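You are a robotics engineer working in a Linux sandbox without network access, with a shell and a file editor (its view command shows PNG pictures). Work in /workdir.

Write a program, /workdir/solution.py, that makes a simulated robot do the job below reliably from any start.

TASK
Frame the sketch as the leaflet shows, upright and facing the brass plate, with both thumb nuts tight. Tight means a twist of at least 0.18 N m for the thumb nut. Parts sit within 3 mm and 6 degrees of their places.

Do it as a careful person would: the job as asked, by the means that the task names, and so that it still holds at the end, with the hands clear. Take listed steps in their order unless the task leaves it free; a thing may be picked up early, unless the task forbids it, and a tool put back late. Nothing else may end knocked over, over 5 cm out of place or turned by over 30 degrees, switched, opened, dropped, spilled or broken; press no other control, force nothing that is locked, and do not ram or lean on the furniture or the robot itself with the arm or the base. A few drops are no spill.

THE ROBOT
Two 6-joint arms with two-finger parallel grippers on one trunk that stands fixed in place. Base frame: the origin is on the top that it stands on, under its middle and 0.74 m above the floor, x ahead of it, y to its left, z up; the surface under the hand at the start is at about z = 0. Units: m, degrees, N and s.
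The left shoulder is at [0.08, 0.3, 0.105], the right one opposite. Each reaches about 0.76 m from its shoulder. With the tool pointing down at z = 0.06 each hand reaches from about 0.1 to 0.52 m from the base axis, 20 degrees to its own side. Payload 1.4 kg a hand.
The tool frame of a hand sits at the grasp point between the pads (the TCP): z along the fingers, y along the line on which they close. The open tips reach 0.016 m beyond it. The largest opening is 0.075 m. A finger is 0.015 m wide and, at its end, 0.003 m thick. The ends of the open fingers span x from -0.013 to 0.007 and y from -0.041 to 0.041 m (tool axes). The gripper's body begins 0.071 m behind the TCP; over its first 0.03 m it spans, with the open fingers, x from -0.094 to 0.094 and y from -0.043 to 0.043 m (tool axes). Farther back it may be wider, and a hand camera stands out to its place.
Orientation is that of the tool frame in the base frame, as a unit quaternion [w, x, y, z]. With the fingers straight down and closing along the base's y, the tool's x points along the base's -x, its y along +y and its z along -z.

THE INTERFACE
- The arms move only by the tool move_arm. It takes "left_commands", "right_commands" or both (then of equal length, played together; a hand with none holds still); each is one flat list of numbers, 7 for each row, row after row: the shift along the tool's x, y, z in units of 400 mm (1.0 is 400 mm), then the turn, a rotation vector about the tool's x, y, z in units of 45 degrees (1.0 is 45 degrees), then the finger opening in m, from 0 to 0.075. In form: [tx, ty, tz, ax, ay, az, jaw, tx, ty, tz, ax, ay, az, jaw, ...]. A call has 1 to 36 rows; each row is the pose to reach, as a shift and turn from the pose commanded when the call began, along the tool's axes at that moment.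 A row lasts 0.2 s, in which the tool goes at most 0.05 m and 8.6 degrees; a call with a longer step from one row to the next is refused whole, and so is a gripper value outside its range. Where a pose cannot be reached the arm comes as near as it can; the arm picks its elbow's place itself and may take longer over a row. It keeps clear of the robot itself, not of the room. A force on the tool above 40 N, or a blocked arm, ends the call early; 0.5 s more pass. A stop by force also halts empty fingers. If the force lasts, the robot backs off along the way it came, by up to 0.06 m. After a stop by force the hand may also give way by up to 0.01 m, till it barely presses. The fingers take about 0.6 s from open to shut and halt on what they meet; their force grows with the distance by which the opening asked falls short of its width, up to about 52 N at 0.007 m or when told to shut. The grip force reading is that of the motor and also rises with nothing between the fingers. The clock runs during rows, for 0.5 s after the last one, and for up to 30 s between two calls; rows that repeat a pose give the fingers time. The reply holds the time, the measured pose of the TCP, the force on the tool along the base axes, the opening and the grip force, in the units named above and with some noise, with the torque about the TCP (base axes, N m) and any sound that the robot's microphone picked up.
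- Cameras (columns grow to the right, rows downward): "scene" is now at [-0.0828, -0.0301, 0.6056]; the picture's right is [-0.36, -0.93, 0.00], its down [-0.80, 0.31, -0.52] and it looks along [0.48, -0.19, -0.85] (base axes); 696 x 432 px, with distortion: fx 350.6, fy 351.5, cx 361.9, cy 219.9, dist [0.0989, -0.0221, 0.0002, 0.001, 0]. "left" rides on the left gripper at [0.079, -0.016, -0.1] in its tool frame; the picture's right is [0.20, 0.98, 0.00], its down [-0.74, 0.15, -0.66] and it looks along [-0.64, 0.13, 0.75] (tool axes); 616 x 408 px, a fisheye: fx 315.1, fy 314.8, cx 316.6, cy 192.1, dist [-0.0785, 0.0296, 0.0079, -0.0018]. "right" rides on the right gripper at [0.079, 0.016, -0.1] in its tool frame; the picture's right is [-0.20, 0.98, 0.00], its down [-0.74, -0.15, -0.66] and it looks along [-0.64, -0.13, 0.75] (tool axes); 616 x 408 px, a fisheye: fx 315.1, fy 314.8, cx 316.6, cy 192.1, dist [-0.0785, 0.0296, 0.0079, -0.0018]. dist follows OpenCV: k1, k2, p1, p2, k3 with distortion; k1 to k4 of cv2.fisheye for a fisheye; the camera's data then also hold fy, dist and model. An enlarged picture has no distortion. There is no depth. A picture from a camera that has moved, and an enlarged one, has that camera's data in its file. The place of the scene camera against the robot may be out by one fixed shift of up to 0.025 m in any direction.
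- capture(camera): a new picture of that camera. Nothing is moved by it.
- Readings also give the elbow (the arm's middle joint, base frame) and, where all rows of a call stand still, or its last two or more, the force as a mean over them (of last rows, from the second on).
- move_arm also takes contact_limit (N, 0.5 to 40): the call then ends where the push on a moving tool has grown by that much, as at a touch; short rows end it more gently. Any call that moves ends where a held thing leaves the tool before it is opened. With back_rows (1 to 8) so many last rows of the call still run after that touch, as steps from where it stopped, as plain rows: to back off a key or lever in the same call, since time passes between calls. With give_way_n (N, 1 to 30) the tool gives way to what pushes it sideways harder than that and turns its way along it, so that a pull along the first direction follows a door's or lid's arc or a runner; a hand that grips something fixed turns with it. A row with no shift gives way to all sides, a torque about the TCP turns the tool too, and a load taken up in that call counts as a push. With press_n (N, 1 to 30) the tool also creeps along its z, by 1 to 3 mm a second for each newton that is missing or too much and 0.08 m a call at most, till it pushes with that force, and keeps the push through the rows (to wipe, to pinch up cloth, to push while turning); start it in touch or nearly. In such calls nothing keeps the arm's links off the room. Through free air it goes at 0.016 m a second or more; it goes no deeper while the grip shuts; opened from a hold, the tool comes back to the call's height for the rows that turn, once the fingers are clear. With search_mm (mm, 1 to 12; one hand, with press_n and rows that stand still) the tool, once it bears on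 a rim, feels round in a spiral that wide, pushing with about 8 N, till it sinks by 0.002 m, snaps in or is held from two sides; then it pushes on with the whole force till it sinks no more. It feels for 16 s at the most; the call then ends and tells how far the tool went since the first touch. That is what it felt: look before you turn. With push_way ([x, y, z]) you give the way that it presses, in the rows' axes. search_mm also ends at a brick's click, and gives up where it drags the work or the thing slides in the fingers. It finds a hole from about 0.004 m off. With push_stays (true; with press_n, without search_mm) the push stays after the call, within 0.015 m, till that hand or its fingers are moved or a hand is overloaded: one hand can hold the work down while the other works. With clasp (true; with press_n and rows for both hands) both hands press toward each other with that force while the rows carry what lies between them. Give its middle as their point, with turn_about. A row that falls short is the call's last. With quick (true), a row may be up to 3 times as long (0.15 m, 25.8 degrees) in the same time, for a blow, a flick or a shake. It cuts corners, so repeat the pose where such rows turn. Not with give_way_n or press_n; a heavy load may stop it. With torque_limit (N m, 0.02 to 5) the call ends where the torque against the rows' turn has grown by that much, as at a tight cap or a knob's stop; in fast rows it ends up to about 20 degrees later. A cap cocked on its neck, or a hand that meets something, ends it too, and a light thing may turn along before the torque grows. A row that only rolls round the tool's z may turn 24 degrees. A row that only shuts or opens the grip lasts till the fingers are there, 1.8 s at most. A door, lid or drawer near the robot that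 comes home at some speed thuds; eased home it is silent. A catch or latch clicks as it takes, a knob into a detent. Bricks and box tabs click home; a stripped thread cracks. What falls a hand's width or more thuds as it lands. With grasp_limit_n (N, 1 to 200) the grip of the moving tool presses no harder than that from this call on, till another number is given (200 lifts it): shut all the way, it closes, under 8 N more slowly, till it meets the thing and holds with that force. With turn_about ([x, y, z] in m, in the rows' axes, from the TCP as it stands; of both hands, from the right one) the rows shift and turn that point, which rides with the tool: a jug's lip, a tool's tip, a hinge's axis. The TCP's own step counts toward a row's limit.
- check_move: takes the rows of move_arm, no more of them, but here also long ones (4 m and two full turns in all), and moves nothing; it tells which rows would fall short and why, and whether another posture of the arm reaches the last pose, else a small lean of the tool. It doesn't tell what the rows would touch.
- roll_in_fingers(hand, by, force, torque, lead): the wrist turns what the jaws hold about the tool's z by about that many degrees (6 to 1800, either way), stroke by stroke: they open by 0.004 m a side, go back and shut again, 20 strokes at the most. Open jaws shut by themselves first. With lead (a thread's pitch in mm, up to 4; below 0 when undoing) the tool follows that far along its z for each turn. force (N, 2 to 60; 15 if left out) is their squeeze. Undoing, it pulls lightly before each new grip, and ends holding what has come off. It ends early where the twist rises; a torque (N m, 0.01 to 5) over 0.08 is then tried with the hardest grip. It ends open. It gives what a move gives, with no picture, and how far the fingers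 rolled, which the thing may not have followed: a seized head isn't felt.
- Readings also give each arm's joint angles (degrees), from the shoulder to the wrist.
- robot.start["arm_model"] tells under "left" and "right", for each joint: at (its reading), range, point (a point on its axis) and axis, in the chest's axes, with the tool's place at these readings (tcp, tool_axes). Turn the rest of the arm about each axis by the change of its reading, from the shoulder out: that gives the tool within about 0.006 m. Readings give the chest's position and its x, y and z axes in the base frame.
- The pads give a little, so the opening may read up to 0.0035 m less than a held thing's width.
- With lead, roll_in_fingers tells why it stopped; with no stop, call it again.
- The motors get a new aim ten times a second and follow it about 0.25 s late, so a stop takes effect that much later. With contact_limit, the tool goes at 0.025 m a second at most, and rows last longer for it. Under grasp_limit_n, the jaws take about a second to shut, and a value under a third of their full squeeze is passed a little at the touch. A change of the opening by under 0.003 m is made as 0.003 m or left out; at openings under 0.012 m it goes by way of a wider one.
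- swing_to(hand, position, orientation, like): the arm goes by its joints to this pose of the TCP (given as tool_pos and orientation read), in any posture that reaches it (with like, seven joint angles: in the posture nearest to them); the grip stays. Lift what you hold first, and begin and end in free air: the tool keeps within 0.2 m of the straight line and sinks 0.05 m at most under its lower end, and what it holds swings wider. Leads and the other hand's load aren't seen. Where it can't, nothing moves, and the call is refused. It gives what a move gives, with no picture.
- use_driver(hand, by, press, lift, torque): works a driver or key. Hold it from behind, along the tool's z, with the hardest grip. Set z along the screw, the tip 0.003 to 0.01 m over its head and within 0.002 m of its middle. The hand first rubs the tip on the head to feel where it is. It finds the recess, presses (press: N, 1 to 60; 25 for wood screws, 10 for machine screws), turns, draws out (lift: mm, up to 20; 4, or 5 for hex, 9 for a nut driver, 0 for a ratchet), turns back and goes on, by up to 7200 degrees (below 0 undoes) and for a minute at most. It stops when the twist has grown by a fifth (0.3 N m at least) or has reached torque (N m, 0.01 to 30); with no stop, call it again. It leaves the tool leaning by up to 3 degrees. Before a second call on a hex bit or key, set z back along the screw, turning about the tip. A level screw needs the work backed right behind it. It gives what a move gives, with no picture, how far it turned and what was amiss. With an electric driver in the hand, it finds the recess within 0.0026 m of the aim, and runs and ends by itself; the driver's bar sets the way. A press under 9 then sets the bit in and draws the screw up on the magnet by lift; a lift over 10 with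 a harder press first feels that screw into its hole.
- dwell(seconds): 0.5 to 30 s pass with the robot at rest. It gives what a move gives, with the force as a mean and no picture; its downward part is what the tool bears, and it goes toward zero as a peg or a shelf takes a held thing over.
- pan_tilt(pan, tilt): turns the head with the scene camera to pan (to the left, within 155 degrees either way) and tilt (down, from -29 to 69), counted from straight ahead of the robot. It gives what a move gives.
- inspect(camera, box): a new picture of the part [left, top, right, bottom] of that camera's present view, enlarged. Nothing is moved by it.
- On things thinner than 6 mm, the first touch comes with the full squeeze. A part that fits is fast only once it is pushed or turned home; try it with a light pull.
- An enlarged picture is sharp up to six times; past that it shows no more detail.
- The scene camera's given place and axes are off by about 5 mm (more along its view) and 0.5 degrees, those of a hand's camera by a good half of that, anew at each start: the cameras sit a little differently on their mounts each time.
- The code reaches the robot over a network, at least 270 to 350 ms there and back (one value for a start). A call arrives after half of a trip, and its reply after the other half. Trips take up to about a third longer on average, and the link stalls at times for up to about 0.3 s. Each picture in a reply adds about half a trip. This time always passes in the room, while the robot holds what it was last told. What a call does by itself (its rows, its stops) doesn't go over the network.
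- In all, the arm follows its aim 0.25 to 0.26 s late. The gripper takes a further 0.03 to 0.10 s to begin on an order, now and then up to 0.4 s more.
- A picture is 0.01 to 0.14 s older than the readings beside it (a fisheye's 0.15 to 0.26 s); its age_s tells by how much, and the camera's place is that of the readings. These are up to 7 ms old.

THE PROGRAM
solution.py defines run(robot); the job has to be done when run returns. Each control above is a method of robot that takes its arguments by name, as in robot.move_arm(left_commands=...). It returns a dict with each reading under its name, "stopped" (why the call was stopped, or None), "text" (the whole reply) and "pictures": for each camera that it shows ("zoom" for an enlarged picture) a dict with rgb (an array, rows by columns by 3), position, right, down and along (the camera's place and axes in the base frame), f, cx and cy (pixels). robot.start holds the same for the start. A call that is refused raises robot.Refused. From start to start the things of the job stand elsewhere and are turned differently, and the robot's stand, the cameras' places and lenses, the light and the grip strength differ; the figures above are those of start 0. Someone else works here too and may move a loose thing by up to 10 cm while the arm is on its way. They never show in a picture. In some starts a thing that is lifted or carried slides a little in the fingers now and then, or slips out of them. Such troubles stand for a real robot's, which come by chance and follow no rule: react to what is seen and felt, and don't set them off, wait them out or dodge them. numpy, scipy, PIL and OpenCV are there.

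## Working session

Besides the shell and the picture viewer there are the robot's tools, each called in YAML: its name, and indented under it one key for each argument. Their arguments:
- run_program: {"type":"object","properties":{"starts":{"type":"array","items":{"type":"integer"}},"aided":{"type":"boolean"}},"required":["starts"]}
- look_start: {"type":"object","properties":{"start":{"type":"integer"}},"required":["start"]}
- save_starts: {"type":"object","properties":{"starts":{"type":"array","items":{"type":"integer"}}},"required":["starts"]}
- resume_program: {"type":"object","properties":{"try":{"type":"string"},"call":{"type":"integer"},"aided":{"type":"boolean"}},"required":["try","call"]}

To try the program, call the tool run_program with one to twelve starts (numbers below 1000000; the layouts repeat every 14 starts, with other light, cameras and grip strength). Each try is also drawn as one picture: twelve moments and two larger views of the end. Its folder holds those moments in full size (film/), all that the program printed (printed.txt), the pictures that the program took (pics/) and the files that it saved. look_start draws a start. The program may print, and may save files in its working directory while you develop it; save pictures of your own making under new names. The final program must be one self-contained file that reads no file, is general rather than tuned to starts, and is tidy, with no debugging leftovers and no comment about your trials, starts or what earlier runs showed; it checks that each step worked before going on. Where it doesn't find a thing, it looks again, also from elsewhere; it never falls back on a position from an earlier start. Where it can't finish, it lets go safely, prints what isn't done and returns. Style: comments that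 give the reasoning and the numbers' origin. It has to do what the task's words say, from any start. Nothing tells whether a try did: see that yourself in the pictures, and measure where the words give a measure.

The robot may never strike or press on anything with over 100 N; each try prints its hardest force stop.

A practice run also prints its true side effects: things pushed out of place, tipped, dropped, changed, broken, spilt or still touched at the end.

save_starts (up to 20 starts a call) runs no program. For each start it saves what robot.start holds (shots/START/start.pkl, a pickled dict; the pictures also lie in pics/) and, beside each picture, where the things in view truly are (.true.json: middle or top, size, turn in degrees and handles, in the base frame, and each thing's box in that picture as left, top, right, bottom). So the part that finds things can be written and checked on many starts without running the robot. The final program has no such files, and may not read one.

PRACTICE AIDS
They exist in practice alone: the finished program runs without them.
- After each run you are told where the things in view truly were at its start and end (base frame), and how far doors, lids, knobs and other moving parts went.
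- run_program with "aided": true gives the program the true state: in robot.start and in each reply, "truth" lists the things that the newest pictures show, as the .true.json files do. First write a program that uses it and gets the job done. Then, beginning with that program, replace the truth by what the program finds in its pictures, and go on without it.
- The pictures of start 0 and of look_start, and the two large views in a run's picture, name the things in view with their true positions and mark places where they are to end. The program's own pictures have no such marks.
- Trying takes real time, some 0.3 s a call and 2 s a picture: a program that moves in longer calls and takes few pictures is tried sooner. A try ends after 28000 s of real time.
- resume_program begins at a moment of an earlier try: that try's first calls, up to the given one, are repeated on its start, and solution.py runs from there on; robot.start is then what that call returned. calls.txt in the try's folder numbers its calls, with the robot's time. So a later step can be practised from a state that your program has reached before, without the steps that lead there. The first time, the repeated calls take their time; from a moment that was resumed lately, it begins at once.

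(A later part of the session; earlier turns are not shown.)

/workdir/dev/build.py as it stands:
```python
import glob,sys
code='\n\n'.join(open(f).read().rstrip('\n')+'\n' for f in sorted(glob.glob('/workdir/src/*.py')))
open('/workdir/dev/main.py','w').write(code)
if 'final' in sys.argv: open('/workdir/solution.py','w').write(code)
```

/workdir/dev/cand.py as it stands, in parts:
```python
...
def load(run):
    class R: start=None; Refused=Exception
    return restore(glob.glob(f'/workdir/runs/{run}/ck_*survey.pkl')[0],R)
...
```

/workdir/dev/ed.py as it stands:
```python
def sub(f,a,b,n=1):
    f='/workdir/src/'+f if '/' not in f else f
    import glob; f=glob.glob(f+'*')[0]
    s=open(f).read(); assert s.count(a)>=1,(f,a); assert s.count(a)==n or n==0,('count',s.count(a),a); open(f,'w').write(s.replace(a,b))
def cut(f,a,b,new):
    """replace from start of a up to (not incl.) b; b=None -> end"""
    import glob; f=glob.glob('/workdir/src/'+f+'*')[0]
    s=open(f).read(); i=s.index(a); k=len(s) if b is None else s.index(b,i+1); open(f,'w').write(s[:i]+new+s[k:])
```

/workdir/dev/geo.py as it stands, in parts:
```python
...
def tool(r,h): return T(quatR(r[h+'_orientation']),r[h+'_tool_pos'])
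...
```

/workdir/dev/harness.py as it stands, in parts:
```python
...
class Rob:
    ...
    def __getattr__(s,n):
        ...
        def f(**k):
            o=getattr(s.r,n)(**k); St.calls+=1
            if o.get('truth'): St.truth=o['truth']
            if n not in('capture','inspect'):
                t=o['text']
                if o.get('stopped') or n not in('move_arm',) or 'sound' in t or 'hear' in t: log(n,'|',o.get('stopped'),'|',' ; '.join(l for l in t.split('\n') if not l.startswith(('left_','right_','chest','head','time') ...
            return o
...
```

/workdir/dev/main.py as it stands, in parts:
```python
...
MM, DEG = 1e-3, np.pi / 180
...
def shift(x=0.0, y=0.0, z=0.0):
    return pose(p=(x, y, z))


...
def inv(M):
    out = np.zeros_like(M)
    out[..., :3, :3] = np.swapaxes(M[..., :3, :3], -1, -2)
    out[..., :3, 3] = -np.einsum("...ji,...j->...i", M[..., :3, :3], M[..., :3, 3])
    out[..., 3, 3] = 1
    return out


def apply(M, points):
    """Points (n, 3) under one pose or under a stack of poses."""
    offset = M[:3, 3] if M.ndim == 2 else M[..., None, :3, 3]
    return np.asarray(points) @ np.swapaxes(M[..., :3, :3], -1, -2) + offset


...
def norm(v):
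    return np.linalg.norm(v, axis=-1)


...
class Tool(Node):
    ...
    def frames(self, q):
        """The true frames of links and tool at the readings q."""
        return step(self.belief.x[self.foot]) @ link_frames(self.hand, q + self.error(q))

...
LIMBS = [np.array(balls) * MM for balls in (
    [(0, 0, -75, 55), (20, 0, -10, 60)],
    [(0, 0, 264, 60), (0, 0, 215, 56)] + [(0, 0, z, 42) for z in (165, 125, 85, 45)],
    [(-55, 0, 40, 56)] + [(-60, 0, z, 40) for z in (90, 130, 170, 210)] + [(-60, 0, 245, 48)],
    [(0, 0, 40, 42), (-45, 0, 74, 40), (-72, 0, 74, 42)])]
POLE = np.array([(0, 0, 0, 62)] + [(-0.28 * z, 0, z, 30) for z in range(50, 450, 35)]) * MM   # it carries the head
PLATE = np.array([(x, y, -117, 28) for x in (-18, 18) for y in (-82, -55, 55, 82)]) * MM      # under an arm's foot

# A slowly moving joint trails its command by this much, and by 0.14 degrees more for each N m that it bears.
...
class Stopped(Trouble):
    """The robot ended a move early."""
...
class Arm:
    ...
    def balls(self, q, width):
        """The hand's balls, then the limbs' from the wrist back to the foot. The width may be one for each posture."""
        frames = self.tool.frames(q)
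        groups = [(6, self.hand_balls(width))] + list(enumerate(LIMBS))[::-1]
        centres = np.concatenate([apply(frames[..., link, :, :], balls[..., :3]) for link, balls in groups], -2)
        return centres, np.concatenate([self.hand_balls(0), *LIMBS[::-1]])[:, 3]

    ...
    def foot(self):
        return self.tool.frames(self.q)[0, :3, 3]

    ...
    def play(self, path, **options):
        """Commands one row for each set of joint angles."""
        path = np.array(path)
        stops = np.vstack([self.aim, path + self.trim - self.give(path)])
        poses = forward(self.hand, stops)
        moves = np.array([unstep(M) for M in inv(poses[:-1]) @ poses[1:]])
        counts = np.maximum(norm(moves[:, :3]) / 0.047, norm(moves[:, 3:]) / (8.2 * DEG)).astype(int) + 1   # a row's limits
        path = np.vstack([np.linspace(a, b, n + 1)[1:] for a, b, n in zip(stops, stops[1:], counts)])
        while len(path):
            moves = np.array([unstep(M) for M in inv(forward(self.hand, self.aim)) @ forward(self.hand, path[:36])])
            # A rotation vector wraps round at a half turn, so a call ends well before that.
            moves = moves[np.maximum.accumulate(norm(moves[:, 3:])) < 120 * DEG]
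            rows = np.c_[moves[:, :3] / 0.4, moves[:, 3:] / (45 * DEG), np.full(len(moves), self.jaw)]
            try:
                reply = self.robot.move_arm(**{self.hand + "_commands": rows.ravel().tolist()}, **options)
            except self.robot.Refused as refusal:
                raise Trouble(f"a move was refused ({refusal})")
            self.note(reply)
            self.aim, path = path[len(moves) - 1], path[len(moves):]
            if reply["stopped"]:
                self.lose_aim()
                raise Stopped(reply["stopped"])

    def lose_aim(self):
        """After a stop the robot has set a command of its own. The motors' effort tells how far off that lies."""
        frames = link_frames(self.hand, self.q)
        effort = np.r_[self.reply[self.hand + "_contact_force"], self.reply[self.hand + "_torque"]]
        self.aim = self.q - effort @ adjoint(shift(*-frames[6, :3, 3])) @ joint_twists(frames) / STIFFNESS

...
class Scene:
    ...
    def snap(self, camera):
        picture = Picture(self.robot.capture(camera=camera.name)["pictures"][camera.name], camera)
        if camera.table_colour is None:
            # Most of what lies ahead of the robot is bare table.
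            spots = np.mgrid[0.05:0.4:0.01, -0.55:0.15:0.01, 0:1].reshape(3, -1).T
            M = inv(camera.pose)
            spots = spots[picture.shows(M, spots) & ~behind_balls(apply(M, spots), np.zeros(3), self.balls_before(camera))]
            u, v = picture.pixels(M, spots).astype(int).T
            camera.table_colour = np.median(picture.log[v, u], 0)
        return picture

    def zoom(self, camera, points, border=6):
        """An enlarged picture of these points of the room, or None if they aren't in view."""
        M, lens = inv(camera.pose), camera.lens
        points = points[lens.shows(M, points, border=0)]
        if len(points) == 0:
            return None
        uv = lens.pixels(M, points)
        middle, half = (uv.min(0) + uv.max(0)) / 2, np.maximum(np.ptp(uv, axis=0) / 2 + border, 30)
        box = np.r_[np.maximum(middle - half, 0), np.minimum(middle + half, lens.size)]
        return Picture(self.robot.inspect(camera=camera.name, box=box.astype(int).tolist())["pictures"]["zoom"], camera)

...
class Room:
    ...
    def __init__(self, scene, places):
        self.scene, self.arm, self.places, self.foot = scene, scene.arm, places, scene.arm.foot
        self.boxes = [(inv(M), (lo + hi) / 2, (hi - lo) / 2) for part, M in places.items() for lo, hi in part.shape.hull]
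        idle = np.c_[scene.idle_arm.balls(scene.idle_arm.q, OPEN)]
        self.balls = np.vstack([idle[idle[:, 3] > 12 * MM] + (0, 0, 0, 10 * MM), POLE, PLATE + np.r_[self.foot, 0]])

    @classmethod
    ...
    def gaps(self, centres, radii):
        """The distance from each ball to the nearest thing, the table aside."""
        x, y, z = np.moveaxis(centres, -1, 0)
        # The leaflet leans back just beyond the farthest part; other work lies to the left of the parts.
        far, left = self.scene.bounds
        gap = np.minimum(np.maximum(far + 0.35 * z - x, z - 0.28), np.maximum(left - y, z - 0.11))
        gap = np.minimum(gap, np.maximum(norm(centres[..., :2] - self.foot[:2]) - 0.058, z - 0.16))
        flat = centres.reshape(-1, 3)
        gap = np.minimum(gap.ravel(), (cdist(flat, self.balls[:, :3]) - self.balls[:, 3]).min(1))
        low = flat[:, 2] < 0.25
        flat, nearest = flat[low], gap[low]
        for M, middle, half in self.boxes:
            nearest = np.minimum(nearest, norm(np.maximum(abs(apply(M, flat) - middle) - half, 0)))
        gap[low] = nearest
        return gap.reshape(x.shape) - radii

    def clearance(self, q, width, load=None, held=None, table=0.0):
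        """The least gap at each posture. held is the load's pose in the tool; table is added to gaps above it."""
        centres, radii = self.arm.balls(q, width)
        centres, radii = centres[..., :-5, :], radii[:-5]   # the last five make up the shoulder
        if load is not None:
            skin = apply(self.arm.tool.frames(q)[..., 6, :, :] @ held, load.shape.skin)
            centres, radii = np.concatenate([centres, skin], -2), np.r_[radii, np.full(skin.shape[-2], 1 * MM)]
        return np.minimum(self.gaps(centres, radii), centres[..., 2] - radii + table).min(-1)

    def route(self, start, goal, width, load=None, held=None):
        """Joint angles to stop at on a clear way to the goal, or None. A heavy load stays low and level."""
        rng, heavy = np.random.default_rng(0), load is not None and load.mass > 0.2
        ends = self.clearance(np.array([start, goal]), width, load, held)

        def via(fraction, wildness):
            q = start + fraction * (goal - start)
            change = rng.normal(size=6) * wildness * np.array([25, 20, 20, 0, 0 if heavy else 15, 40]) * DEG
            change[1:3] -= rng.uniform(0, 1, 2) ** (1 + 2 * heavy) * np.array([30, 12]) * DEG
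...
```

```bash
cd /workdir; grep -n PLATE src/*.py | cut -c1-80; python - <<'E'
import sys; sys.path.insert(0,'dev')
from ed import *
sub('50','''PLATE = np.array([(x, y, -117, 28) for x in (-18, 18) for y in (-82, -55, 55, 82)]) * MM      # under an arm's foot
''','')
sub('70','''        self.balls = np.vstack([idle[idle[:, 3] > 12 * MM] + (0, 0, 0, 10 * MM), POLE, PLATE + np.r_[self.foot, 0]])
''','''        self.balls = np.vstack([idle[idle[:, 3] > 12 * MM] + (0, 0, 0, 10 * MM), POLE])
        # The robot won't bring the hand nearer to its foot than 75 mm, nor to the plate under it than this.
        self.boxes.append((shift(*-self.foot[:2]), np.zeros(3), np.array([0.055, 0.115, 0.05])))
''')
sub('70','- 0.058, z - 0.16','- 0.075, z - 0.16')
cut('70','        centres, radii = self.arm.balls(q, width)\n','    def route','''        frames, (centres, radii) = self.arm.tool.frames(q), self.arm.balls(q, width)
        centres, radii = centres[..., :-5, :], radii[:-5]   # the last five make up the shoulder
        if load is not None:
            skin = apply(frames[..., 6, :, :] @ held, load.shape.skin)
            centres, radii = np.concatenate([skin, centres], -2), np.r_[np.full(skin.shape[-2], 1 * MM), radii]
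        # All but the last twelve, which make up the limbs, may meet the upper arm.
        off = apply(inv(frames[..., 1, :, :]), centres[..., :-12, :])
        off[..., 2] -= np.clip(off[..., 2], 0, 0.264)
        own = (norm(off) - 0.045 - radii[:-12]).min(-1)
        return np.minimum(np.minimum(self.gaps(centres, radii), centres[..., 2] - radii + table).min(-1), own)

''')
sub('50','''            if reply["stopped"]:
                self.lose_aim()
                raise Stopped(reply["stopped"])
''','''            if reply["stopped"] or "out of reach" in reply["text"]:
                self.lose_aim()
                raise Stopped(reply["stopped"] or "the arm fell short")
''')
sub('60','''        M, lens = inv(camera.pose), camera.lens
        points = points''','''        if camera.table_colour is None:
            self.snap(camera)
        M, lens = inv(camera.pose), camera.lens
        points = points''')
sub('dev/harness.py',"or 'sound' in t or","or 'sound' in t or 'out of reach' in t or") if False else None
E
sed -i "s/or 'sound' in t or/or 'sound' in t or 'out of reach' in t or/" dev/harness.py
python dev/build.py; python - <<'E'
import sys; sys.path.insert(0,'/workdir/dev')
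from main import *
print([len(l) for l in LIMBS])
E
dev/ll 'STEP second side' 030_start1 | head -150
```

```text
src/50_arm.py:24:PLATE = np.array([(x, y, -117, 28) for x in (-18, 18) for y in 
src/70_plans.py:15:        self.balls = np.vstack([idle[idle[:, 3] > 12 * MM] + 
[2, 6, 6, 3]
[71 120s] STEP second side
[77 127s] plan inf [ 0.  0. 82.] [  -0. -124.   -0.] (np.float64(3.906986596979366), '[ 0.  0. 82.] [  0. 166.   0.]', '[135.1 -76.3   0. ] [ 0.  0. 12.]')
[80 130s] down [0.  0.3 1.7] [-0.1 -0.1 -0.2]
[82 132s] width 0.0354 54.4
[88 143s] on spot [-2.5 -3.5  0.6] [-0.5  0.6 -0.2]
[91 146s] plan 0.9226196732967817 [ 0.  0. 82.] [-107.3  107.3   33.8] None
[94 149s] down [1.8 0.3 0.5] [0.1 0.3 0.1]
[96 152s] width 0.0235 54.5
[105 169s]   settled [-0.4  -0.84 -1.07] [-0.4 -0.8 -1.1] [-0.3  0.   0.1] [-0.03 -0.   -0.09 -0.02  0.01  0.07]
[106 174s]   settled [ 1.31 -0.09 -1.04] [ 1.3 -0.1 -1. ] [-0.2 -0.1 -0.3] [ 0.02 -0.03 -0.15 -0.02  0.01  0.07]
[107 178s]   settled [-0.3   0.11 -0.05] [-0.3  0.1 -0. ] [0.  0.1 0. ] [ 0.03 -0.03 -0.16  0.    0.03  0.06]
[109 181s]   watched [-1.28  2.82  0.76] [-1.3  2.8  0.8] [0.4 0.1 0.4] [0.15 0.36 0.48 0.2  0.12 0.19]
[110 186s]   settled [-0.06 -0.28 -0.36] [-0.1 -0.3 -0.4] [-0.  -0.1  0.2] [-0.02 -0.01 -0.2   0.04  0.02  0.11]
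[112 188s]   watched [-0.32  0.01 -0.23] [-0.3 -0.  -0.2] [-0.1 -0.1  0.4] [0.15 0.34 0.45 0.13 0.1  0.17]
[112 188s] before [ 0.14 -0.69  3.82]
[113 190s] dipped [-0.5  -0.4   1.33] [-0.5 -0.4  1.3] [-0.5 -0.3  0.4]
[115 192s]   seen [-0.3  -0.24 -0.01] [-0.3 -0.3 -0. ] [-0.7 -0.6  0.6]
[118 198s]   settled [-0.23 -0.06  0.48] [-0.2 -0.   0.5] [ 0.   0.2 -0.2] [ 0.03 -0.01 -0.18  0.04  0.05  0.05]
[120 201s]   watched [-0.56  0.97  1.79] [-0.6  1.   1.8] [ 0.6  0.3 -0.2] [0.14 0.34 0.44 0.14 0.1  0.17]
[120 201s] before [-0.07  0.23  5.86]
[121 202s] dipped [-0.4   1.21  0.91] [-0.4  1.2  0.9] [-0.4 -0.5 -0.1]
[123 205s]   seen [-0.55  1.34  0.11] [-0.6  1.3  0.1] [-0.6 -0.7 -0.1]
[126 211s]   settled [-0.03 -0.25 -0.03] [-0.  -0.3 -0. ] [-0.1  0.2  0. ] [ 0.11 -0.01 -0.19  0.06  0.15  0.1 ]
[128 214s]    see scene side False n277 q0.42 s6 c1.00 [-0.1 -1.5 -0.4] [-0.3  0.   0.1]
[128 214s]   watched [ 1.11 -1.   -0.84] [ 1.1 -1.  -0.8] [-0.3 -0.  -0. ] [0.18 0.66 0.81 0.27 0.14 0.22]
[128 214s] before [ 1.57 -1.69  3.18]
[129 215s] dipped [ 1.07 -0.82 -0.29] [ 1.1 -0.8 -0.3] [-0.7 -0.4  0.1]
[131 218s]   seen [-0.14  0.29 -0.12] [-0.1  0.3 -0.1] [-0.6 -0.4  0.3]
[134 224s]   settled [ 0.84 -1.61 -1.55] [ 0.8 -1.6 -1.6] [-0.3 -0.3  0.2] [ 0.08 -0.01 -0.43  0.02  0.16  0.16]
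[135 229s]   settled [-0.59 -0.03  0.36] [-0.6 -0.   0.4] [-0.1 -0.1  0.4] [ 0.01  0.01 -0.42  0.02  0.16  0.16]
[136 233s]   settled [-0.6   1.26  1.42] [-0.6  1.3  1.4] [ 0.3  0.3 -0.2] [ 0.06  0.02 -0.33  0.06  0.17  0.14]
[137 238s]   settled [-0.51  0.56  0.62] [-0.5  0.6  0.6] [ 0.2  0.2 -0.1] [ 0.03 -0.02 -0.26  0.06  0.17  0.14]
[139 240s]   watched [-0.33 -0.    0.13] [-0.3  0.   0.1] [ 0.3  0.1 -0. ] [0.14 0.32 0.43 0.12 0.1  0.17]
[139 240s] before [ 0.14 -0.72  4.19]
[140 242s] dipped [ 0.18  0.4  -0.07] [ 0.2  0.4 -0.1] [-0.5 -0.6 -0. ]
[142 244s]    see scene side False n264 q0.45 s4 c1.00 [-0.1  0.3 -0.2] [-0.3 -0.   0.1]
[142 244s]   seen [-0.04  0.59  0.08] [-0.   0.6  0. ] [-0.7 -0.6 -0. ]
[145 250s]   settled [ 0.85 -0.84 -0.22] [ 0.9 -0.8 -0.2] [-0.2 -0.2 -0. ] [ 0.07 -0.05 -0.23 -0.04  0.19  0.17]
[146 254s]   settled [0.33 0.18 0.2 ] [0.3 0.2 0.2] [-0.2 -0.2 -0. ] [ 0.08 -0.02 -0.24 -0.04  0.19  0.17]
[148 257s]   watched [0.82 1.08 0.86] [0.8 1.1 0.8] [ 0.  -0.2 -0.1] [0.14 0.34 0.43 0.15 0.1  0.18]
[148 257s] before [1.31 0.35 4.92]
[149 259s] dipped [1.1  1.73 0.61] [1.1 1.7 0.6] [-0.9 -1.  -0. ]
[151 261s]   seen [0.93 1.89 0.14] [0.9 1.9 0.1] [-1. -1.  0.]
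[152 263s] TROUBLE the side doesn't go in
[161 274s] on spot [ 0.2  0.4 -0.2] [-0.  -0.1  0.1]
[170 280s] plan 1.2525502893110976 [ 0.  0. 82.] [-111.6  111.6   27.8] None
[173 282s] down [0.3 0.1 1.9] [0.1 0.  0.1]
[175 284s] width 0.0235 54.4
[183 296s]   settled [0.09 0.76 0.77] [0.1 0.8 0.8] [ 0.2 -0.  -0.3] [ 0.05 -0.05 -0.19 -0.06 -0.06 -0.07]
[185 298s]   watched [0.   0.29 0.13] [0.  0.3 0.1] [ 0.1 -0.1 -0.1] [0.14 0.33 0.43 0.12 0.09 0.19]
[185 298s] before [ 0.44 -0.46  4.18]
[186 300s] dipped [-0.22  0.39 -0.9 ] [-0.2  0.4 -0.9] [-0.9 -0.8 -0.1]
[188 302s]   seen [-0.31  1.03 -1.31] [-0.3  1.  -1.4] [-0.9 -0.9 -0. ]
[191 309s]   settled [ 0.12 -0.09  0.44] [ 0.1 -0.1  0.4] [0.  0.  0.1] [ 0.07 -0.05 -0.16 -0.08 -0.04 -0.03]
[193 311s]   watched [ 0.62 -0.39  0.04] [ 0.6 -0.4  0. ] [-0.1 -0.1  0.1] [0.14 0.32 0.41 0.12 0.09 0.17]
[193 311s] before [ 1.06 -1.14  4.07]
[194 312s] dipped [ 0.77  0.05 -1.26] [ 0.8  0.  -1.3] [-1.  -0.7 -0. ]
[196 314s]   seen [ 0.32  0.11 -1.45] [ 0.3  0.1 -1.5] [-1.2 -0.7  0. ]
[199 320s]   settled [-0.44  0.17  0.24] [-0.4  0.2  0.2] [0.1 0.1 0.1] [ 0.08 -0.03 -0.18 -0.04  0.    0.02]
[201 322s]   watched [-0.14 -0.08 -0.37] [-0.1 -0.1 -0.4] [-0.1  0.1  0.2] [0.14 0.31 0.4  0.11 0.09 0.16]
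[201 322s] before [ 0.3  -0.83  3.67]
[202 324s] dipped [-0.21  0.39 -1.48] [-0.2  0.4 -1.5] [-0.9 -0.6  0.1]
[204 326s]   seen [-0.5   0.56 -1.36] [-0.5  0.5 -1.4] [-1.  -0.6  0.2]
[207 332s]   settled [ 0.14 -0.25 -0.35] [ 0.1 -0.3 -0.3] [-0.   0.   0.1] [ 0.1  -0.01 -0.23 -0.01  0.04  0.08]
[209 334s]   watched [ 0.6  -0.27 -0.53] [ 0.6 -0.3 -0.5] [ 0.  -0.1  0. ] [0.13 0.3  0.39 0.12 0.08 0.16]
[209 334s] before [ 1.05 -1.02  3.5 ]
[210 336s] dipped [ 0.65  0.09 -1.07] [ 0.7  0.1 -1.1] [-0.9 -0.6 -0.1]
[212 338s]   seen [ 0.34  0.12 -1.58] [ 0.3  0.1 -1.6] [-1.  -0.7 -0. ]
[215 344s]   settled [-0.27  0.42  0.44] [-0.3  0.4  0.4] [0.1 0.  0.2] [ 0.1  -0.02 -0.21  0.02  0.06  0.16]
[217 346s]   watched [-0.15  0.31  0.35] [-0.2  0.3  0.4] [0.2 0.1 0.2] [0.13 0.3  0.4  0.11 0.08 0.16]
[217 346s] before [ 0.31 -0.46  4.4 ]
[218 348s] dipped [-0.35  0.66 -1.56] [-0.3  0.7 -1.6] [-0.9 -0.7  0.2]
[220 350s]   seen [-0.48  1.06 -1.97] [-0.5  1.  -2. ] [-1.1 -0.7  0.2]
[221 352s] TROUBLE the side doesn't go in
[230 362s] on spot [-0.6 -0.7 -1. ] [-0.1  0.1 -0. ]
[239 368s] plan 1.257506043937131 [ 0.  0. 82.] [-102.8  102.8   39.5] None
[242 370s] down [0.8 0.2 1.2] [-0.   0.2  0. ]
[244 372s] width 0.0235 54.2
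[252 386s]   settled [-0.11  0.06 -0.26] [-0.1  0.1 -0.3] [-0.1  0.1  0. ] [ 0.16 -0.03 -0.24  0.05  0.13  0.18]
[254 388s]   watched [-0.78 -0.11 -1.16] [-0.8 -0.1 -1.2] [-0.1  0.1  0.1] [0.21 0.42 0.56 0.24 0.13 0.16]
[254 388s] before [-0.23 -0.8   2.88]
[255 390s] dipped [-1.3   0.47 -2.56] [-1.3  0.5 -2.6] [-0.7 -0.6  0.3]
[257 392s]   seen [-1.58  0.11 -1.7 ] [-1.6  0.1 -1.7] [-1.2 -0.4  0.2]
[260 397s]   settled [-0.02  0.12  0.09] [-0.   0.1  0.1] [ 0.  -0.2  0.2] [ 0.1  -0.05 -0.23  0.06  0.09  0.22]
[262 399s]   watched [ 0.13  0.61 -0.58] [ 0.1  0.6 -0.6] [ 0.7 -0.4  0.2] [0.2  0.4  0.56 0.24 0.13 0.15]
[262 399s] before [ 0.69 -0.09  3.47]
[263 401s] dipped [-0.96  1.61 -2.16] [-1.   1.6 -2.2] [ 0.1 -1.1  0.4]
[265 403s]   seen [-0.54  2.   -2.71] [-0.5  2.  -2.8] [ 0.1 -1.1  0.3]
[268 408s]   settled [ 0.4  -0.97 -1.03] [ 0.4 -1.  -1. ] [-0.2 -0.   0. ] [ 0.11  0.   -0.33  0.04  0.13  0.22]
[269 412s]   settled [ 0.41 -0.2  -0.86] [ 0.4 -0.2 -0.9] [-0.2 -0.1 -0. ] [ 0.13 -0.   -0.39  0.04  0.13  0.22]
[271 414s]   watched [ 0.2  -0.12 -1.54] [ 0.2 -0.1 -1.5] [-0.2 -0.1  0. ] [0.2  0.41 0.55 0.23 0.12 0.15]
[271 414s] before [ 0.74 -0.81  2.48]
[272 415s] dipped [-0.94  1.93 -3.  ] [-0.9  1.9 -3. ] [-0.8 -1.   0.2]
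[274 417s]   seen [-1.18  1.99 -2.83] [-1.2  2.  -2.9] [-0.9 -1.1  0.3]
[277 423s]   settled [-0.89  0.5   0.44] [-0.9  0.5  0.4] [0.1 0.1 0.2] [ 0.13 -0.04 -0.37  0.11  0.19  0.29]
[278 426s]   settled [-0.37  0.25  0.96] [-0.4  0.2  1. ] [0.2 0.2 0.1] [ 0.12 -0.03 -0.3   0.11  0.19  0.29]
[280 428s]   watched [ 0.36  0.   -0.03] [ 0.4  0.  -0. ] [-0.   0.2  0. ] [0.2  0.4  0.53 0.23 0.12 0.15]
[280 428s] before [ 0.92 -0.7   3.98]
[281 430s] dipped [ 0.04  1.97 -3.02] [ 0.   2.  -3.1] [-0.9 -1.  -0. ]
[283 432s]   seen [-0.78  1.9  -2.7 ] [-0.8  1.9 -2.7] [-0.9 -0.9  0.1]
[286 437s]   settled [ 0.03 -0.16  0.42] [ 0.  -0.2  0.4] [ 0.  -0.1  0. ] [ 0.07 -0.07 -0.26  0.06  0.15  0.27]
[288 439s]   watched [-0.1  -1.18  0.79] [-0.1 -1.2  0.8] [-0.8  0.1 -0. ] [0.2  0.41 0.53 0.27 0.13 0.15]
[289 443s]   settled [-0.22  0.11 -0.6 ] [-0.2  0.1 -0.6] [-0.1 -0.  -0. ] [ 0.1  -0.12 -0.28  0.08  0.19  0.26]
[291 445s]   watched [-0.08  0.18 -0.55] [-0.1  0.2 -0.5] [-0.7  0.2 -0.2] [0.19 0.39 0.51 0.24 0.12 0.15]
[291 445s] before [ 0.5  -0.51  3.46]
[292 446s] dipped [ 1.23  2.12 -7.25] [ 1.2  2.1 -7.3] [-2.2 -1.6 -0.6]
[294 448s]   seen [ 0.24  1.2  -6.27] [ 0.2  1.2 -6.3] [-2.2 -1.5 -0.5]
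[295 450s] lowered to 70.0 [1.4 1.4 3.4] [ 0.6  0.1 -0.6]
[297 453s] lowered to 15.0 [1.2 3.9 4.3] [ 0.9  0.1 -0.7]
[299 456s] lowered to -2.0 [1.9 2.4 1.6] [ 0.5 -0.4 -0.1]
[301 458s] pressed [ 0.  -1.2  0.3] [-1.  -0.2  0.2]
[305 461s] seated [True, True] [ 0.4 -0.3 -0.1] [-0.3 -0.1  0. ]
[305 461s] CHECKPOINT s3
[305 461s] STEP sketch
[309 463s] plan 2.9648860011688227 [ 0.  0. 96.] [-171.7    0.    54.1] None
[312 466s] down [ 0.9 -1.4  1.5] [-0.1  0.5  0.1]
[314 467s] width 0.0017 53.8
[322 477s]   settled [0.72 0.85 0.97] [0.7 1.  0.8] [ 0.1 -0.2 -0.1] [ 0.12 -0.15  0.01  0.02 -0.02  0.25]
[323 479s]   settled [-0.04 -1.37 -0.57] [-0.  -1.7 -0.9] [-0.3 -0.2  0.2] [ 0.09 -0.11 -0.07  0.02 -0.02  0.25]
[324 481s]   settled [0.09 0.53 0.06] [ 0.1  0.7 -0.2] [-0.2 -0.2 -0.1] [ 0.13 -0.15 -0.03  0.02 -0.02  0.25]
[325 484s]   settled [-0.57  0.71  0.45] [-0.6  0.7  0.3] [-0.  -0.1  0. ] [ 0.11 -0.16  0.02  0.02 -0.02  0.25]
[327 486s]   watched [-1.05  0.34  0.61] [-1.1  0.1  0.3] [-0.  -0.2  0.2] [0.19 0.29 0.36 0.16 0.14 0.16]
[327 486s] before [-1.58  0.02  4.72 -1.27 -0.57 13.94]
[328 487s] dipped [ -1.37   0.4  -12.18  -1.32   0.32  -8.37] [ -1.3   0.4 -10.3] [-3.2  1.6  0.1]
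[330 489s]   seen [ -1.77   0.18 -12.23  -1.71  -0.01  -8.15] [ -1.7   0.1 -10.2] [-3.3  1.7  0.1]
[331 491s] lowered to 60.0 [ 0.3 -0.5  0.1] [-0.3  0.  -0.2]
[333 494s] lowered to 5.0 [ 0.2 -0.8 -0.2] [-0.3 -0.1 -0.1]
[337 496s] seated [True, True] [-0.2 -0.2  0.4] [ 0.1 -0.1 -0.3]
[337 496s] CHECKPOINT s4
[337 496s] STEP mount
[341 499s] plan 2.8212917541345885 [ 0.  0. 96.] [-171.7    0.    54.1] None
[344 501s] down [1.1 1.3 2. ] [-0.4  0.2  0.5]
[346 502s] width 0.0017 54.6
[354 512s]   settled [-0.44  0.12  0.09] [-0.4  0.1  0.1] [-0.  0. -0.] [ 0.09 -0.17  0.07  0.03 -0.03  0.21]
[356 514s]   watched [-1.07 -0.38  0.23] [-1.1 -0.6  0.2] [-0.  -0.   0.2] [0.17 0.26 0.34 0.14 0.12 0.13]
[356 514s] before [-1.61 -0.71  4.33 -1.26 -1.38 14.11]
[357 515s] dipped [ -1.88  -0.22 -13.    -1.82  -0.41  -9.2 ] [ -1.8  -0.3 -11.1] [-3.4  1.6  0.1]
[359 517s]   seen [ -1.95   0.09 -13.5   -1.89  -0.01  -9.62] [ -1.9   0.  -11.6] [-3.5  1.6  0.1]
[360 519s] lowered to 60.0 [ 0.3  0.5 -0.6] [ 0.1 -0.  -0.3]
[362 521s] lowered to 5.0 [ 0.7  0.4 -2.3] [ 0.  -0.1 -0.2]
[366 524s] seated [True, True] [0.5 0.1 0.5] [ 0.2 -0.2 -0.2]
[366 524s] CHECKPOINT s5
[366 524s] STEP pane
[370 526s] plan 1.013757022322072 [ 0.  0. 96.] [-171.7    0.    54.1] None
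[373 528s] down [1.7 1.  1.4] [-0.3  0.3  0.5]
[375 530s] width 0.0017 53.8
[383 539s]   settled [ 1.08 -1.1  -0.67] [ 1.1 -0.9 -1. ] [-0.3 -0.3 -0.2] [ 0.08 -0.22  0.06 -0.04 -0.09  0.13]
[384 541s]   settled [ 0.84 -0.7  -0.75] [ 0.8 -0.5 -1.2] [-0.4 -0.4 -0.2] [ 0.1  -0.21 -0.02 -0.04 -0.09  0.13]
[385 544s]   settled [-0.24  0.36  0.68] [-0.2  0.5  0.4] [-0.2 -0.2 -0.1] [ 0.12 -0.2   0.04 -0.04 -0.09  0.13]
[387 546s]   watched [-0.13  0.6   0.75] [-0.1  0.7  0.4] [-0.1 -0.3 -0.1] [0.2  0.25 0.35 0.14 0.14 0.13]
```

```bash
cd /workdir; ls runs/030_start1/ov | sed -n '/^0111/,/^0116/p'; dev/v 030_start1 3 640 0111 0112 0114 0115; grep -E "^\[(11[0-5]|29[0-4]) " runs/030_start1/log.txt | cut -c1-200
```

```text
0111_79_right_base.jpg
0111_80_right_side.jpg
0112_81_scene_base.jpg
0112_82_scene_side.jpg
0114_83_right_base.jpg
0114_84_right_side.jpg
0115_85_scene_base.jpg
0115_86_scene_side.jpg
0119_87_right_base.jpg
0119_88_right_side.jpg
0120_89_scene_base.jpg
0120_90_scene_side.jpg
0122_91_right_base.jpg
0122_92_right_side.jpg
0123_93_scene_base.jpg
0123_94_scene_side.jpg
0127_95_right_base.jpg
0127_96_right_side.jpg
0128_97_scene_base.jpg
0128_98_scene_side.jpg
0130_00_right_side.jpg
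0130_99_right_base.jpg
0131_01_scene_base.jpg
0131_02_scene_side.jpg
0138_03_right_base.jpg
0138_04_right_side.jpg
0139_05_scene_base.jpg
0139_06_scene_side.jpg
0141_07_right_base.jpg
0141_08_right_side.jpg
0142_09_scene_base.jpg
0142_10_scene_side.jpg
0147_11_right_base.jpg
0147_12_right_side.jpg
0148_13_scene_base.jpg
0148_14_scene_side.jpg
0150_15_right_base.jpg
0150_16_right_side.jpg
0151_17_scene_base.jpg
0151_18_scene_side.jpg
0154_19_scene_base.jpg
0155_20_scene_rack.jpg
0156_21_scene_toprail.jpg
0157_22_scene_thumbnut.jpg
0158_23_right_side.jpg
0160_24_right_side.jpg
0164_25_right_side.jpg
0165_26_scene_base.jpg
0166_27_scene_rack.jpg
0167_28_scene_toprail.jpg
0168_29_scene_side.jpg
0169_30_scene_thumbnut.jpg
0170_31_scene_thumbnut.jpg
0172_32_right_side.jpg
0174_33_right_side.jpg
0177_34_right_side.jpg
0179_35_scene_base.jpg
0180_36_right_base.jpg
0180_37_right_side.jpg
0181_38_scene_base.jpg
0181_39_scene_side.jpg
0184_40_right_base.jpg
0184_41_right_side.jpg
0185_42_scene_base.jpg
0185_43_scene_side.jpg
0187_44_right_base.jpg
0187_45_right_side.jpg
0188_46_scene_base.jpg
0188_47_scene_side.jpg
0192_48_right_base.jpg
0192_49_right_side.jpg
0193_50_scene_base.jpg
0193_51_scene_side.jpg
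0195_52_right_base.jpg
0195_53_right_side.jpg
0196_54_scene_base.jpg
0196_55_scene_side.jpg
0200_56_right_base.jpg
0200_57_right_side.jpg
0201_58_scene_base.jpg
0201_59_scene_side.jpg
0203_60_right_base.jpg
0203_61_right_side.jpg
0204_62_scene_base.jpg
0204_63_scene_side.jpg
0208_64_right_base.jpg
0208_65_right_side.jpg
0209_66_scene_base.jpg
0209_67_scene_side.jpg
0211_68_right_base.jpg
0211_69_right_side.jpg
0212_70_scene_base.jpg
0212_71_scene_side.jpg
0216_72_right_base.jpg
0216_73_right_side.jpg
0217_74_scene_base.jpg
0217_75_scene_side.jpg
0219_76_right_base.jpg
0219_77_right_side.jpg
0220_78_scene_base.jpg
0220_79_scene_side.jpg
0223_80_scene_base.jpg
0224_81_scene_rack.jpg
0225_82_scene_toprail.jpg
0226_83_scene_thumbnut.jpg
0227_84_right_side.jpg
0229_85_right_side.jpg
0233_86_right_side.jpg
0234_87_scene_base.jpg
0235_88_scene_rack.jpg
0236_89_scene_toprail.jpg
0237_90_scene_side.jpg
0238_91_scene_thumbnut.jpg
0239_92_scene_thumbnut.jpg
0241_93_right_side.jpg
0243_94_right_side.jpg
0246_95_right_side.jpg
0248_96_scene_base.jpg
0249_97_right_side.jpg
0250_98_scene_base.jpg
0250_99_scene_side.jpg
0253_00_right_side.jpg
0254_01_scene_base.jpg
0254_02_scene_side.jpg
0256_03_right_side.jpg
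0257_04_scene_base.jpg
0257_05_scene_side.jpg
0261_06_right_side.jpg
0262_07_scene_base.jpg
0262_08_scene_side.jpg
0264_09_right_side.jpg
0265_10_scene_base.jpg
0265_11_scene_side.jpg
0270_12_right_side.jpg
0271_13_scene_base.jpg
0271_14_scene_side.jpg
0273_15_right_side.jpg
0274_16_scene_base.jpg
0274_17_scene_side.jpg
0279_18_right_side.jpg
0280_19_scene_base.jpg
0280_20_scene_side.jpg
0282_21_right_side.jpg
0283_22_scene_base.jpg
0283_23_scene_side.jpg
0287_24_right_side.jpg
0288_25_scene_base.jpg
0288_26_scene_side.jpg
0290_27_right_side.jpg
0291_28_scene_base.jpg
0291_29_scene_side.jpg
0293_30_right_side.jpg
0294_31_scene_base.jpg
0294_32_scene_side.jpg
0296_33_right_side.jpg
0298_34_right_side.jpg
0300_35_right_base.jpg
0300_36_right_side.jpg
0301_37_scene_base.jpg
0301_38_scene_side.jpg
0304_39_right_base.jpg
0304_40_right_side.jpg
0305_41_scene_base.jpg
0305_42_scene_side.jpg
0306_43_scene_base.jpg
0307_44_scene_rack.jpg
0308_45_scene_toprail.jpg
0309_46_scene_thumbnut.jpg
0311_47_right_sketch.jpg
0313_48_right_sketch.jpg
0316_49_right_sketch.jpg
0318_50_scene_base.jpg
0319_51_right_side.jpg
0319_52_right_base.jpg
0319_53_right_sketch.jpg
0320_54_scene_side.jpg
0320_55_scene_base.jpg
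0320_56_scene_sketch.jpg
0326_57_right_side.jpg
0326_58_right_base.jpg
0326_59_right_sketch.jpg
0327_60_scene_side.jpg
0327_61_scene_side.jpg
0327_62_scene_base.jpg
0327_63_scene_sketch.jpg
0329_64_right_side.jpg
0329_65_right_base.jpg
0329_66_right_sketch.jpg
0330_67_scene_side.jpg
0330_68_scene_side.jpg
0330_69_scene_base.jpg
0330_70_scene_sketch.jpg
0332_71_right_sketch.jpg
0336_72_right_base.jpg
0336_73_right_sketch.jpg
0337_74_scene_base.jpg
0337_75_scene_sketch.jpg
0338_76_scene_base.jpg
0339_77_scene_toprail.jpg
0340_78_scene_thumbnut.jpg
0341_79_scene_thumbnut.jpg
0343_80_right_mount.jpg
0345_81_right_mount.jpg
0348_82_right_mount.jpg
0350_83_scene_base.jpg
0351_84_right_side.jpg
0351_85_right_base.jpg
0351_86_right_mount.jpg
0352_87_scene_side.jpg
0352_88_scene_side.jpg
0352_89_scene_base.jpg
0352_90_scene_mount.jpg
0355_91_right_side.jpg
0355_92_right_base.jpg
0355_93_right_mount.jpg
0356_94_scene_side.jpg
0356_95_scene_side.jpg
0356_96_scene_base.jpg
0356_97_scene_mount.jpg
0358_00_right_mount.jpg
0358_98_right_side.jpg
0358_99_right_base.jpg
0359_01_scene_side.jpg
0359_02_scene_side.jpg
0359_03_scene_base.jpg
0359_04_scene_mount.jpg
0361_05_right_mount.jpg
0365_06_right_base.jpg
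0365_07_right_mount.jpg
0366_08_scene_base.jpg
0366_09_scene_mount.jpg
0367_10_scene_base.jpg
0368_11_scene_toprail.jpg
0369_12_scene_thumbnut.jpg
0370_13_scene_thumbnut.jpg
0372_14_right_pane.jpg
0374_15_right_pane.jpg
0377_16_right_pane.jpg
0379_17_scene_base.jpg
0380_18_right_side.jpg
0380_19_right_base.jpg
0380_20_right_pane.jpg
0381_21_scene_side.jpg
0381_22_scene_side.jpg
0381_23_scene_base.jpg
0381_24_scene_pane.jpg
0386_25_right_side.jpg
0386_26_right_base.jpg
0386_27_right_pane.jpg
0387_28_scene_side.jpg
0387_29_scene_side.jpg
0387_30_scene_base.jpg
0387_31_scene_pane.jpg
0390_32_right_side.jpg
0390_33_right_base.jpg
0390_34_right_pane.jpg
0391_35_scene_side.jpg
0391_36_scene_side.jpg
0391_37_scene_base.jpg
0391_38_scene_pane.jpg
0393_39_right_side.jpg
0393_40_right_base.jpg
0393_41_right_pane.jpg
0394_42_scene_side.jpg
0394_43_scene_side.jpg
0394_44_scene_base.jpg
0394_45_scene_pane.jpg
0396_46_right_side.jpg
0396_47_right_base.jpg
0396_48_right_pane.jpg
0397_49_scene_side.jpg
0397_50_scene_side.jpg
0397_51_scene_base.jpg
0397_52_scene_pane.jpg
0399_53_right_pane.jpg
0403_54_right_base.jpg
0403_55_right_pane.jpg
0404_56_scene_base.jpg
0404_57_scene_pane.jpg
0405_58_scene_base.jpg
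0406_59_scene_toprail.jpg
0407_60_scene_thumbnut.jpg
0408_61_scene_thumbnut.jpg
0410_62_right_toprail.jpg
0412_63_right_toprail.jpg
0415_64_right_toprail.jpg
0418_65_scene_base.jpg
0419_66_right_base.jpg
0419_67_right_toprail.jpg
0420_68_scene_base.jpg
0420_69_scene_side.jpg
0420_70_scene_side.jpg
0420_71_scene_toprail.jpg
0423_72_right_base.jpg
0423_73_right_side.jpg
0423_74_right_toprail.jpg
0424_75_scene_base.jpg
0424_76_scene_side.jpg
0424_77_scene_side.jpg
0424_78_scene_toprail.jpg
0426_79_right_base.jpg
0426_80_right_toprail.jpg
0427_81_scene_base.jpg
0427_82_scene_side.jpg
0427_83_scene_side.jpg
0427_84_scene_toprail.jpg
0429_85_right_base.jpg
0429_86_right_toprail.jpg
0430_87_scene_base.jpg
0430_88_scene_toprail.jpg
0433_89_right_base.jpg
0433_90_right_toprail.jpg
0434_91_scene_base.jpg
0434_92_scene_toprail.jpg
0435_93_scene_base.jpg
0436_94_scene_thumbnut.jpg
0437_95_scene_thumbnut.jpg
0439_96_right_thumbnut.jpg
0441_97_right_thumbnut.jpg
0444_98_right_thumbnut.jpg
0447_99_scene_base.jpg
0448_00_right_toprail.jpg
0448_01_right_thumbnut.jpg
0449_02_scene_toprail.jpg
0449_03_scene_thumbnut.jpg
0452_04_right_toprail.jpg
0452_05_right_thumbnut.jpg
0453_06_scene_base.jpg
0453_07_scene_toprail.jpg
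0453_08_scene_thumbnut.jpg
0457_09_right_toprail.jpg
0457_10_right_thumbnut.jpg
0458_11_scene_base.jpg
0458_12_scene_toprail.jpg
0458_13_scene_thumbnut.jpg
0460_14_right_toprail.jpg
0460_15_right_thumbnut.jpg
0461_16_scene_base.jpg
0461_17_scene_toprail.jpg
0461_18_scene_thumbnut.jpg
0464_19_right_thumbnut.jpg
0465_20_scene_base.jpg
0466_21_scene_thumbnut.jpg
0468_22_right_thumbnut.jpg
0471_23_right_toprail.jpg
0471_24_right_thumbnut.jpg
0478_25_right_toprail.jpg
0478_26_right_thumbnut.jpg
0485_27_right_toprail.jpg
0485_28_right_thumbnut.jpg
0492_29_right_toprail.jpg
0492_30_right_thumbnut.jpg
0499_31_right_toprail.jpg
0499_32_right_thumbnut.jpg
0506_33_right_toprail.jpg
0506_34_right_thumbnut.jpg
0513_35_right_toprail.jpg
0513_36_right_thumbnut.jpg
0520_37_right_toprail.jpg
0520_38_right_thumbnut.jpg
0527_39_right_toprail.jpg
0527_40_right_thumbnut.jpg
0534_41_right_toprail.jpg
0534_42_right_thumbnut.jpg
0541_43_right_toprail.jpg
0541_44_right_thumbnut.jpg
0548_45_right_toprail.jpg
0548_46_right_thumbnut.jpg
0555_47_right_toprail.jpg
0555_48_right_thumbnut.jpg
0564_49_scene_base.jpg
0565_50_right_thumbnut.jpg
0566_51_scene_base.jpg
0566_52_scene_thumbnut.jpg
0567_53_scene_base.jpg
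0568_54_scene_rack.jpg
0569_55_scene_thumbnut.jpg
0571_56_right_thumbnut.jpg
0573_57_right_thumbnut.jpg
0576_58_right_thumbnut.jpg
0578_59_scene_base.jpg
0579_60_right_base.jpg
0579_61_right_toprail.jpg
0579_62_right_thumbnut.jpg
0583_63_right_base.jpg
0583_64_right_toprail.jpg
0583_65_right_thumbnut.jpg
0585_66_right_base.jpg
0585_67_right_toprail.jpg
0585_68_right_thumbnut.jpg
0588_69_right_thumbnut.jpg
0589_70_scene_base.jpg
0590_71_scene_rack.jpg
0592_72_right_thumbnut.jpg
0595_73_right_toprail.jpg
0595_74_right_thumbnut.jpg
0602_75_right_toprail.jpg
0602_76_right_thumbnut.jpg
0609_77_right_toprail.jpg
0609_78_right_thumbnut.jpg
0616_79_right_toprail.jpg
0616_80_right_thumbnut.jpg
0623_81_right_toprail.jpg
0623_82_right_thumbnut.jpg
0630_83_right_toprail.jpg
0630_84_right_thumbnut.jpg
0637_85_right_toprail.jpg
0637_86_right_thumbnut.jpg
0644_87_right_toprail.jpg
0644_88_right_thumbnut.jpg
0651_89_right_toprail.jpg
0651_90_right_thumbnut.jpg
0658_91_right_toprail.jpg
0658_92_right_thumbnut.jpg
0665_93_right_toprail.jpg
0665_94_right_thumbnut.jpg
0672_95_right_toprail.jpg
0672_96_right_thumbnut.jpg
0679_97_right_toprail.jpg
0679_98_right_thumbnut.jpg
0686_00_right_thumbnut.jpg
0686_99_right_toprail.jpg
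0694_01_scene_base.jpg
0695_02_right_thumbnut.jpg
0696_03_scene_thumbnut.jpg
8
[110 186s]   settled [-0.06 -0.28 -0.36] [-0.1 -0.3 -0.4] [-0.  -0.1  0.2] [-0.02 -0.01 -0.2   0.04  0.02  0.11]
[111 187s]    see right base True n23 q0.55 s0 c1.00 [ 0.3 -0.1 -0.1] [-0. -0. -0.]
[111 187s]    see right side True n443 q0.87 s0 c1.00 [ 0.  -0.2  0. ] [ 0. -0. -0.]
[112 188s]    see scene base True n32 q0.71 s0 c1.00 [-0. -0.  0.] [ 0.  0. -0.]
[112 188s]    see scene side True n268 q0.55 s3 c1.00 [-0.1  0.4  0. ] [-0.1  0.   0.1]
[112 188s]   watched [-0.32  0.01 -0.23] [-0.3 -0.  -0.2] [-0.1 -0.1  0.4] [0.15 0.34 0.45 0.13 0.1  0.17]
[112 188s] before [ 0.14 -0.69  3.82]
[113 190s] dipped [-0.5  -0.4   1.33] [-0.5 -0.4  1.3] [-0.5 -0.3  0.4]
[114 191s]    see right base True n28 q0.73 s1 c1.00 [-0.5  0.5  0.4] [0.1 0.1 0. ]
[114 191s]    see right side True n444 q0.86 s0 c1.00 [ 0.  -0.1  0. ] [ 0.1 -0.  -0. ]
[115 192s]    see scene base True n32 q0.77 s0 c1.00 [-0. -0.  0.] [ 0.  0. -0.]
[115 192s]    see scene side True n275 q0.51 s9 c1.00 [-0.2  0.5 -1. ] [-0.2 -0.1  0.2]
[115 192s]   seen [-0.3  -0.24 -0.01] [-0.3 -0.3 -0. ] [-0.7 -0.6  0.6]
[290 444s]    see right base -
[290 444s]    see right side True n481 q0.81 s1 c1.00 [ 0.  -0.5 -1.2] [-1.2  0.   0. ]
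[291 445s]    see scene base True n43 q0.97 s0 c1.00 [-0. -0.  0.] [ 0.  0. -0.]
[291 445s]    see scene side True n263 q0.95 s8 c1.00 [0.1 0.6 1.2] [ 0.6  0.2 -0.2]
[291 445s]   watched [-0.08  0.18 -0.55] [-0.1  0.2 -0.5] [-0.7  0.2 -0.2] [0.19 0.39 0.51 0.24 0.12 0.15]
[291 445s] before [ 0.5  -0.51  3.46]
[292 446s] dipped [ 1.23  2.12 -7.25] [ 1.2  2.1 -7.3] [-2.2 -1.6 -0.6]
[293 447s]    see right base -
[293 447s]    see right side True n487 q0.80 s1 c1.00 [-0.2 -1.1  1.1] [-0.   0.1 -0. ]
[294 448s]    see scene base True n49 q0.98 s0 c1.00 [-0. -0.  0.] [ 0.  0. -0.]
[294 448s]    see scene side True n263 q0.96 s4 c1.00 [-0.8  0.1 -0.1] [-0.   0.1  0.1]
[294 448s]   seen [ 0.24  1.2  -6.27] [ 0.2  1.2 -6.3] [-2.2 -1.5 -0.5]
```

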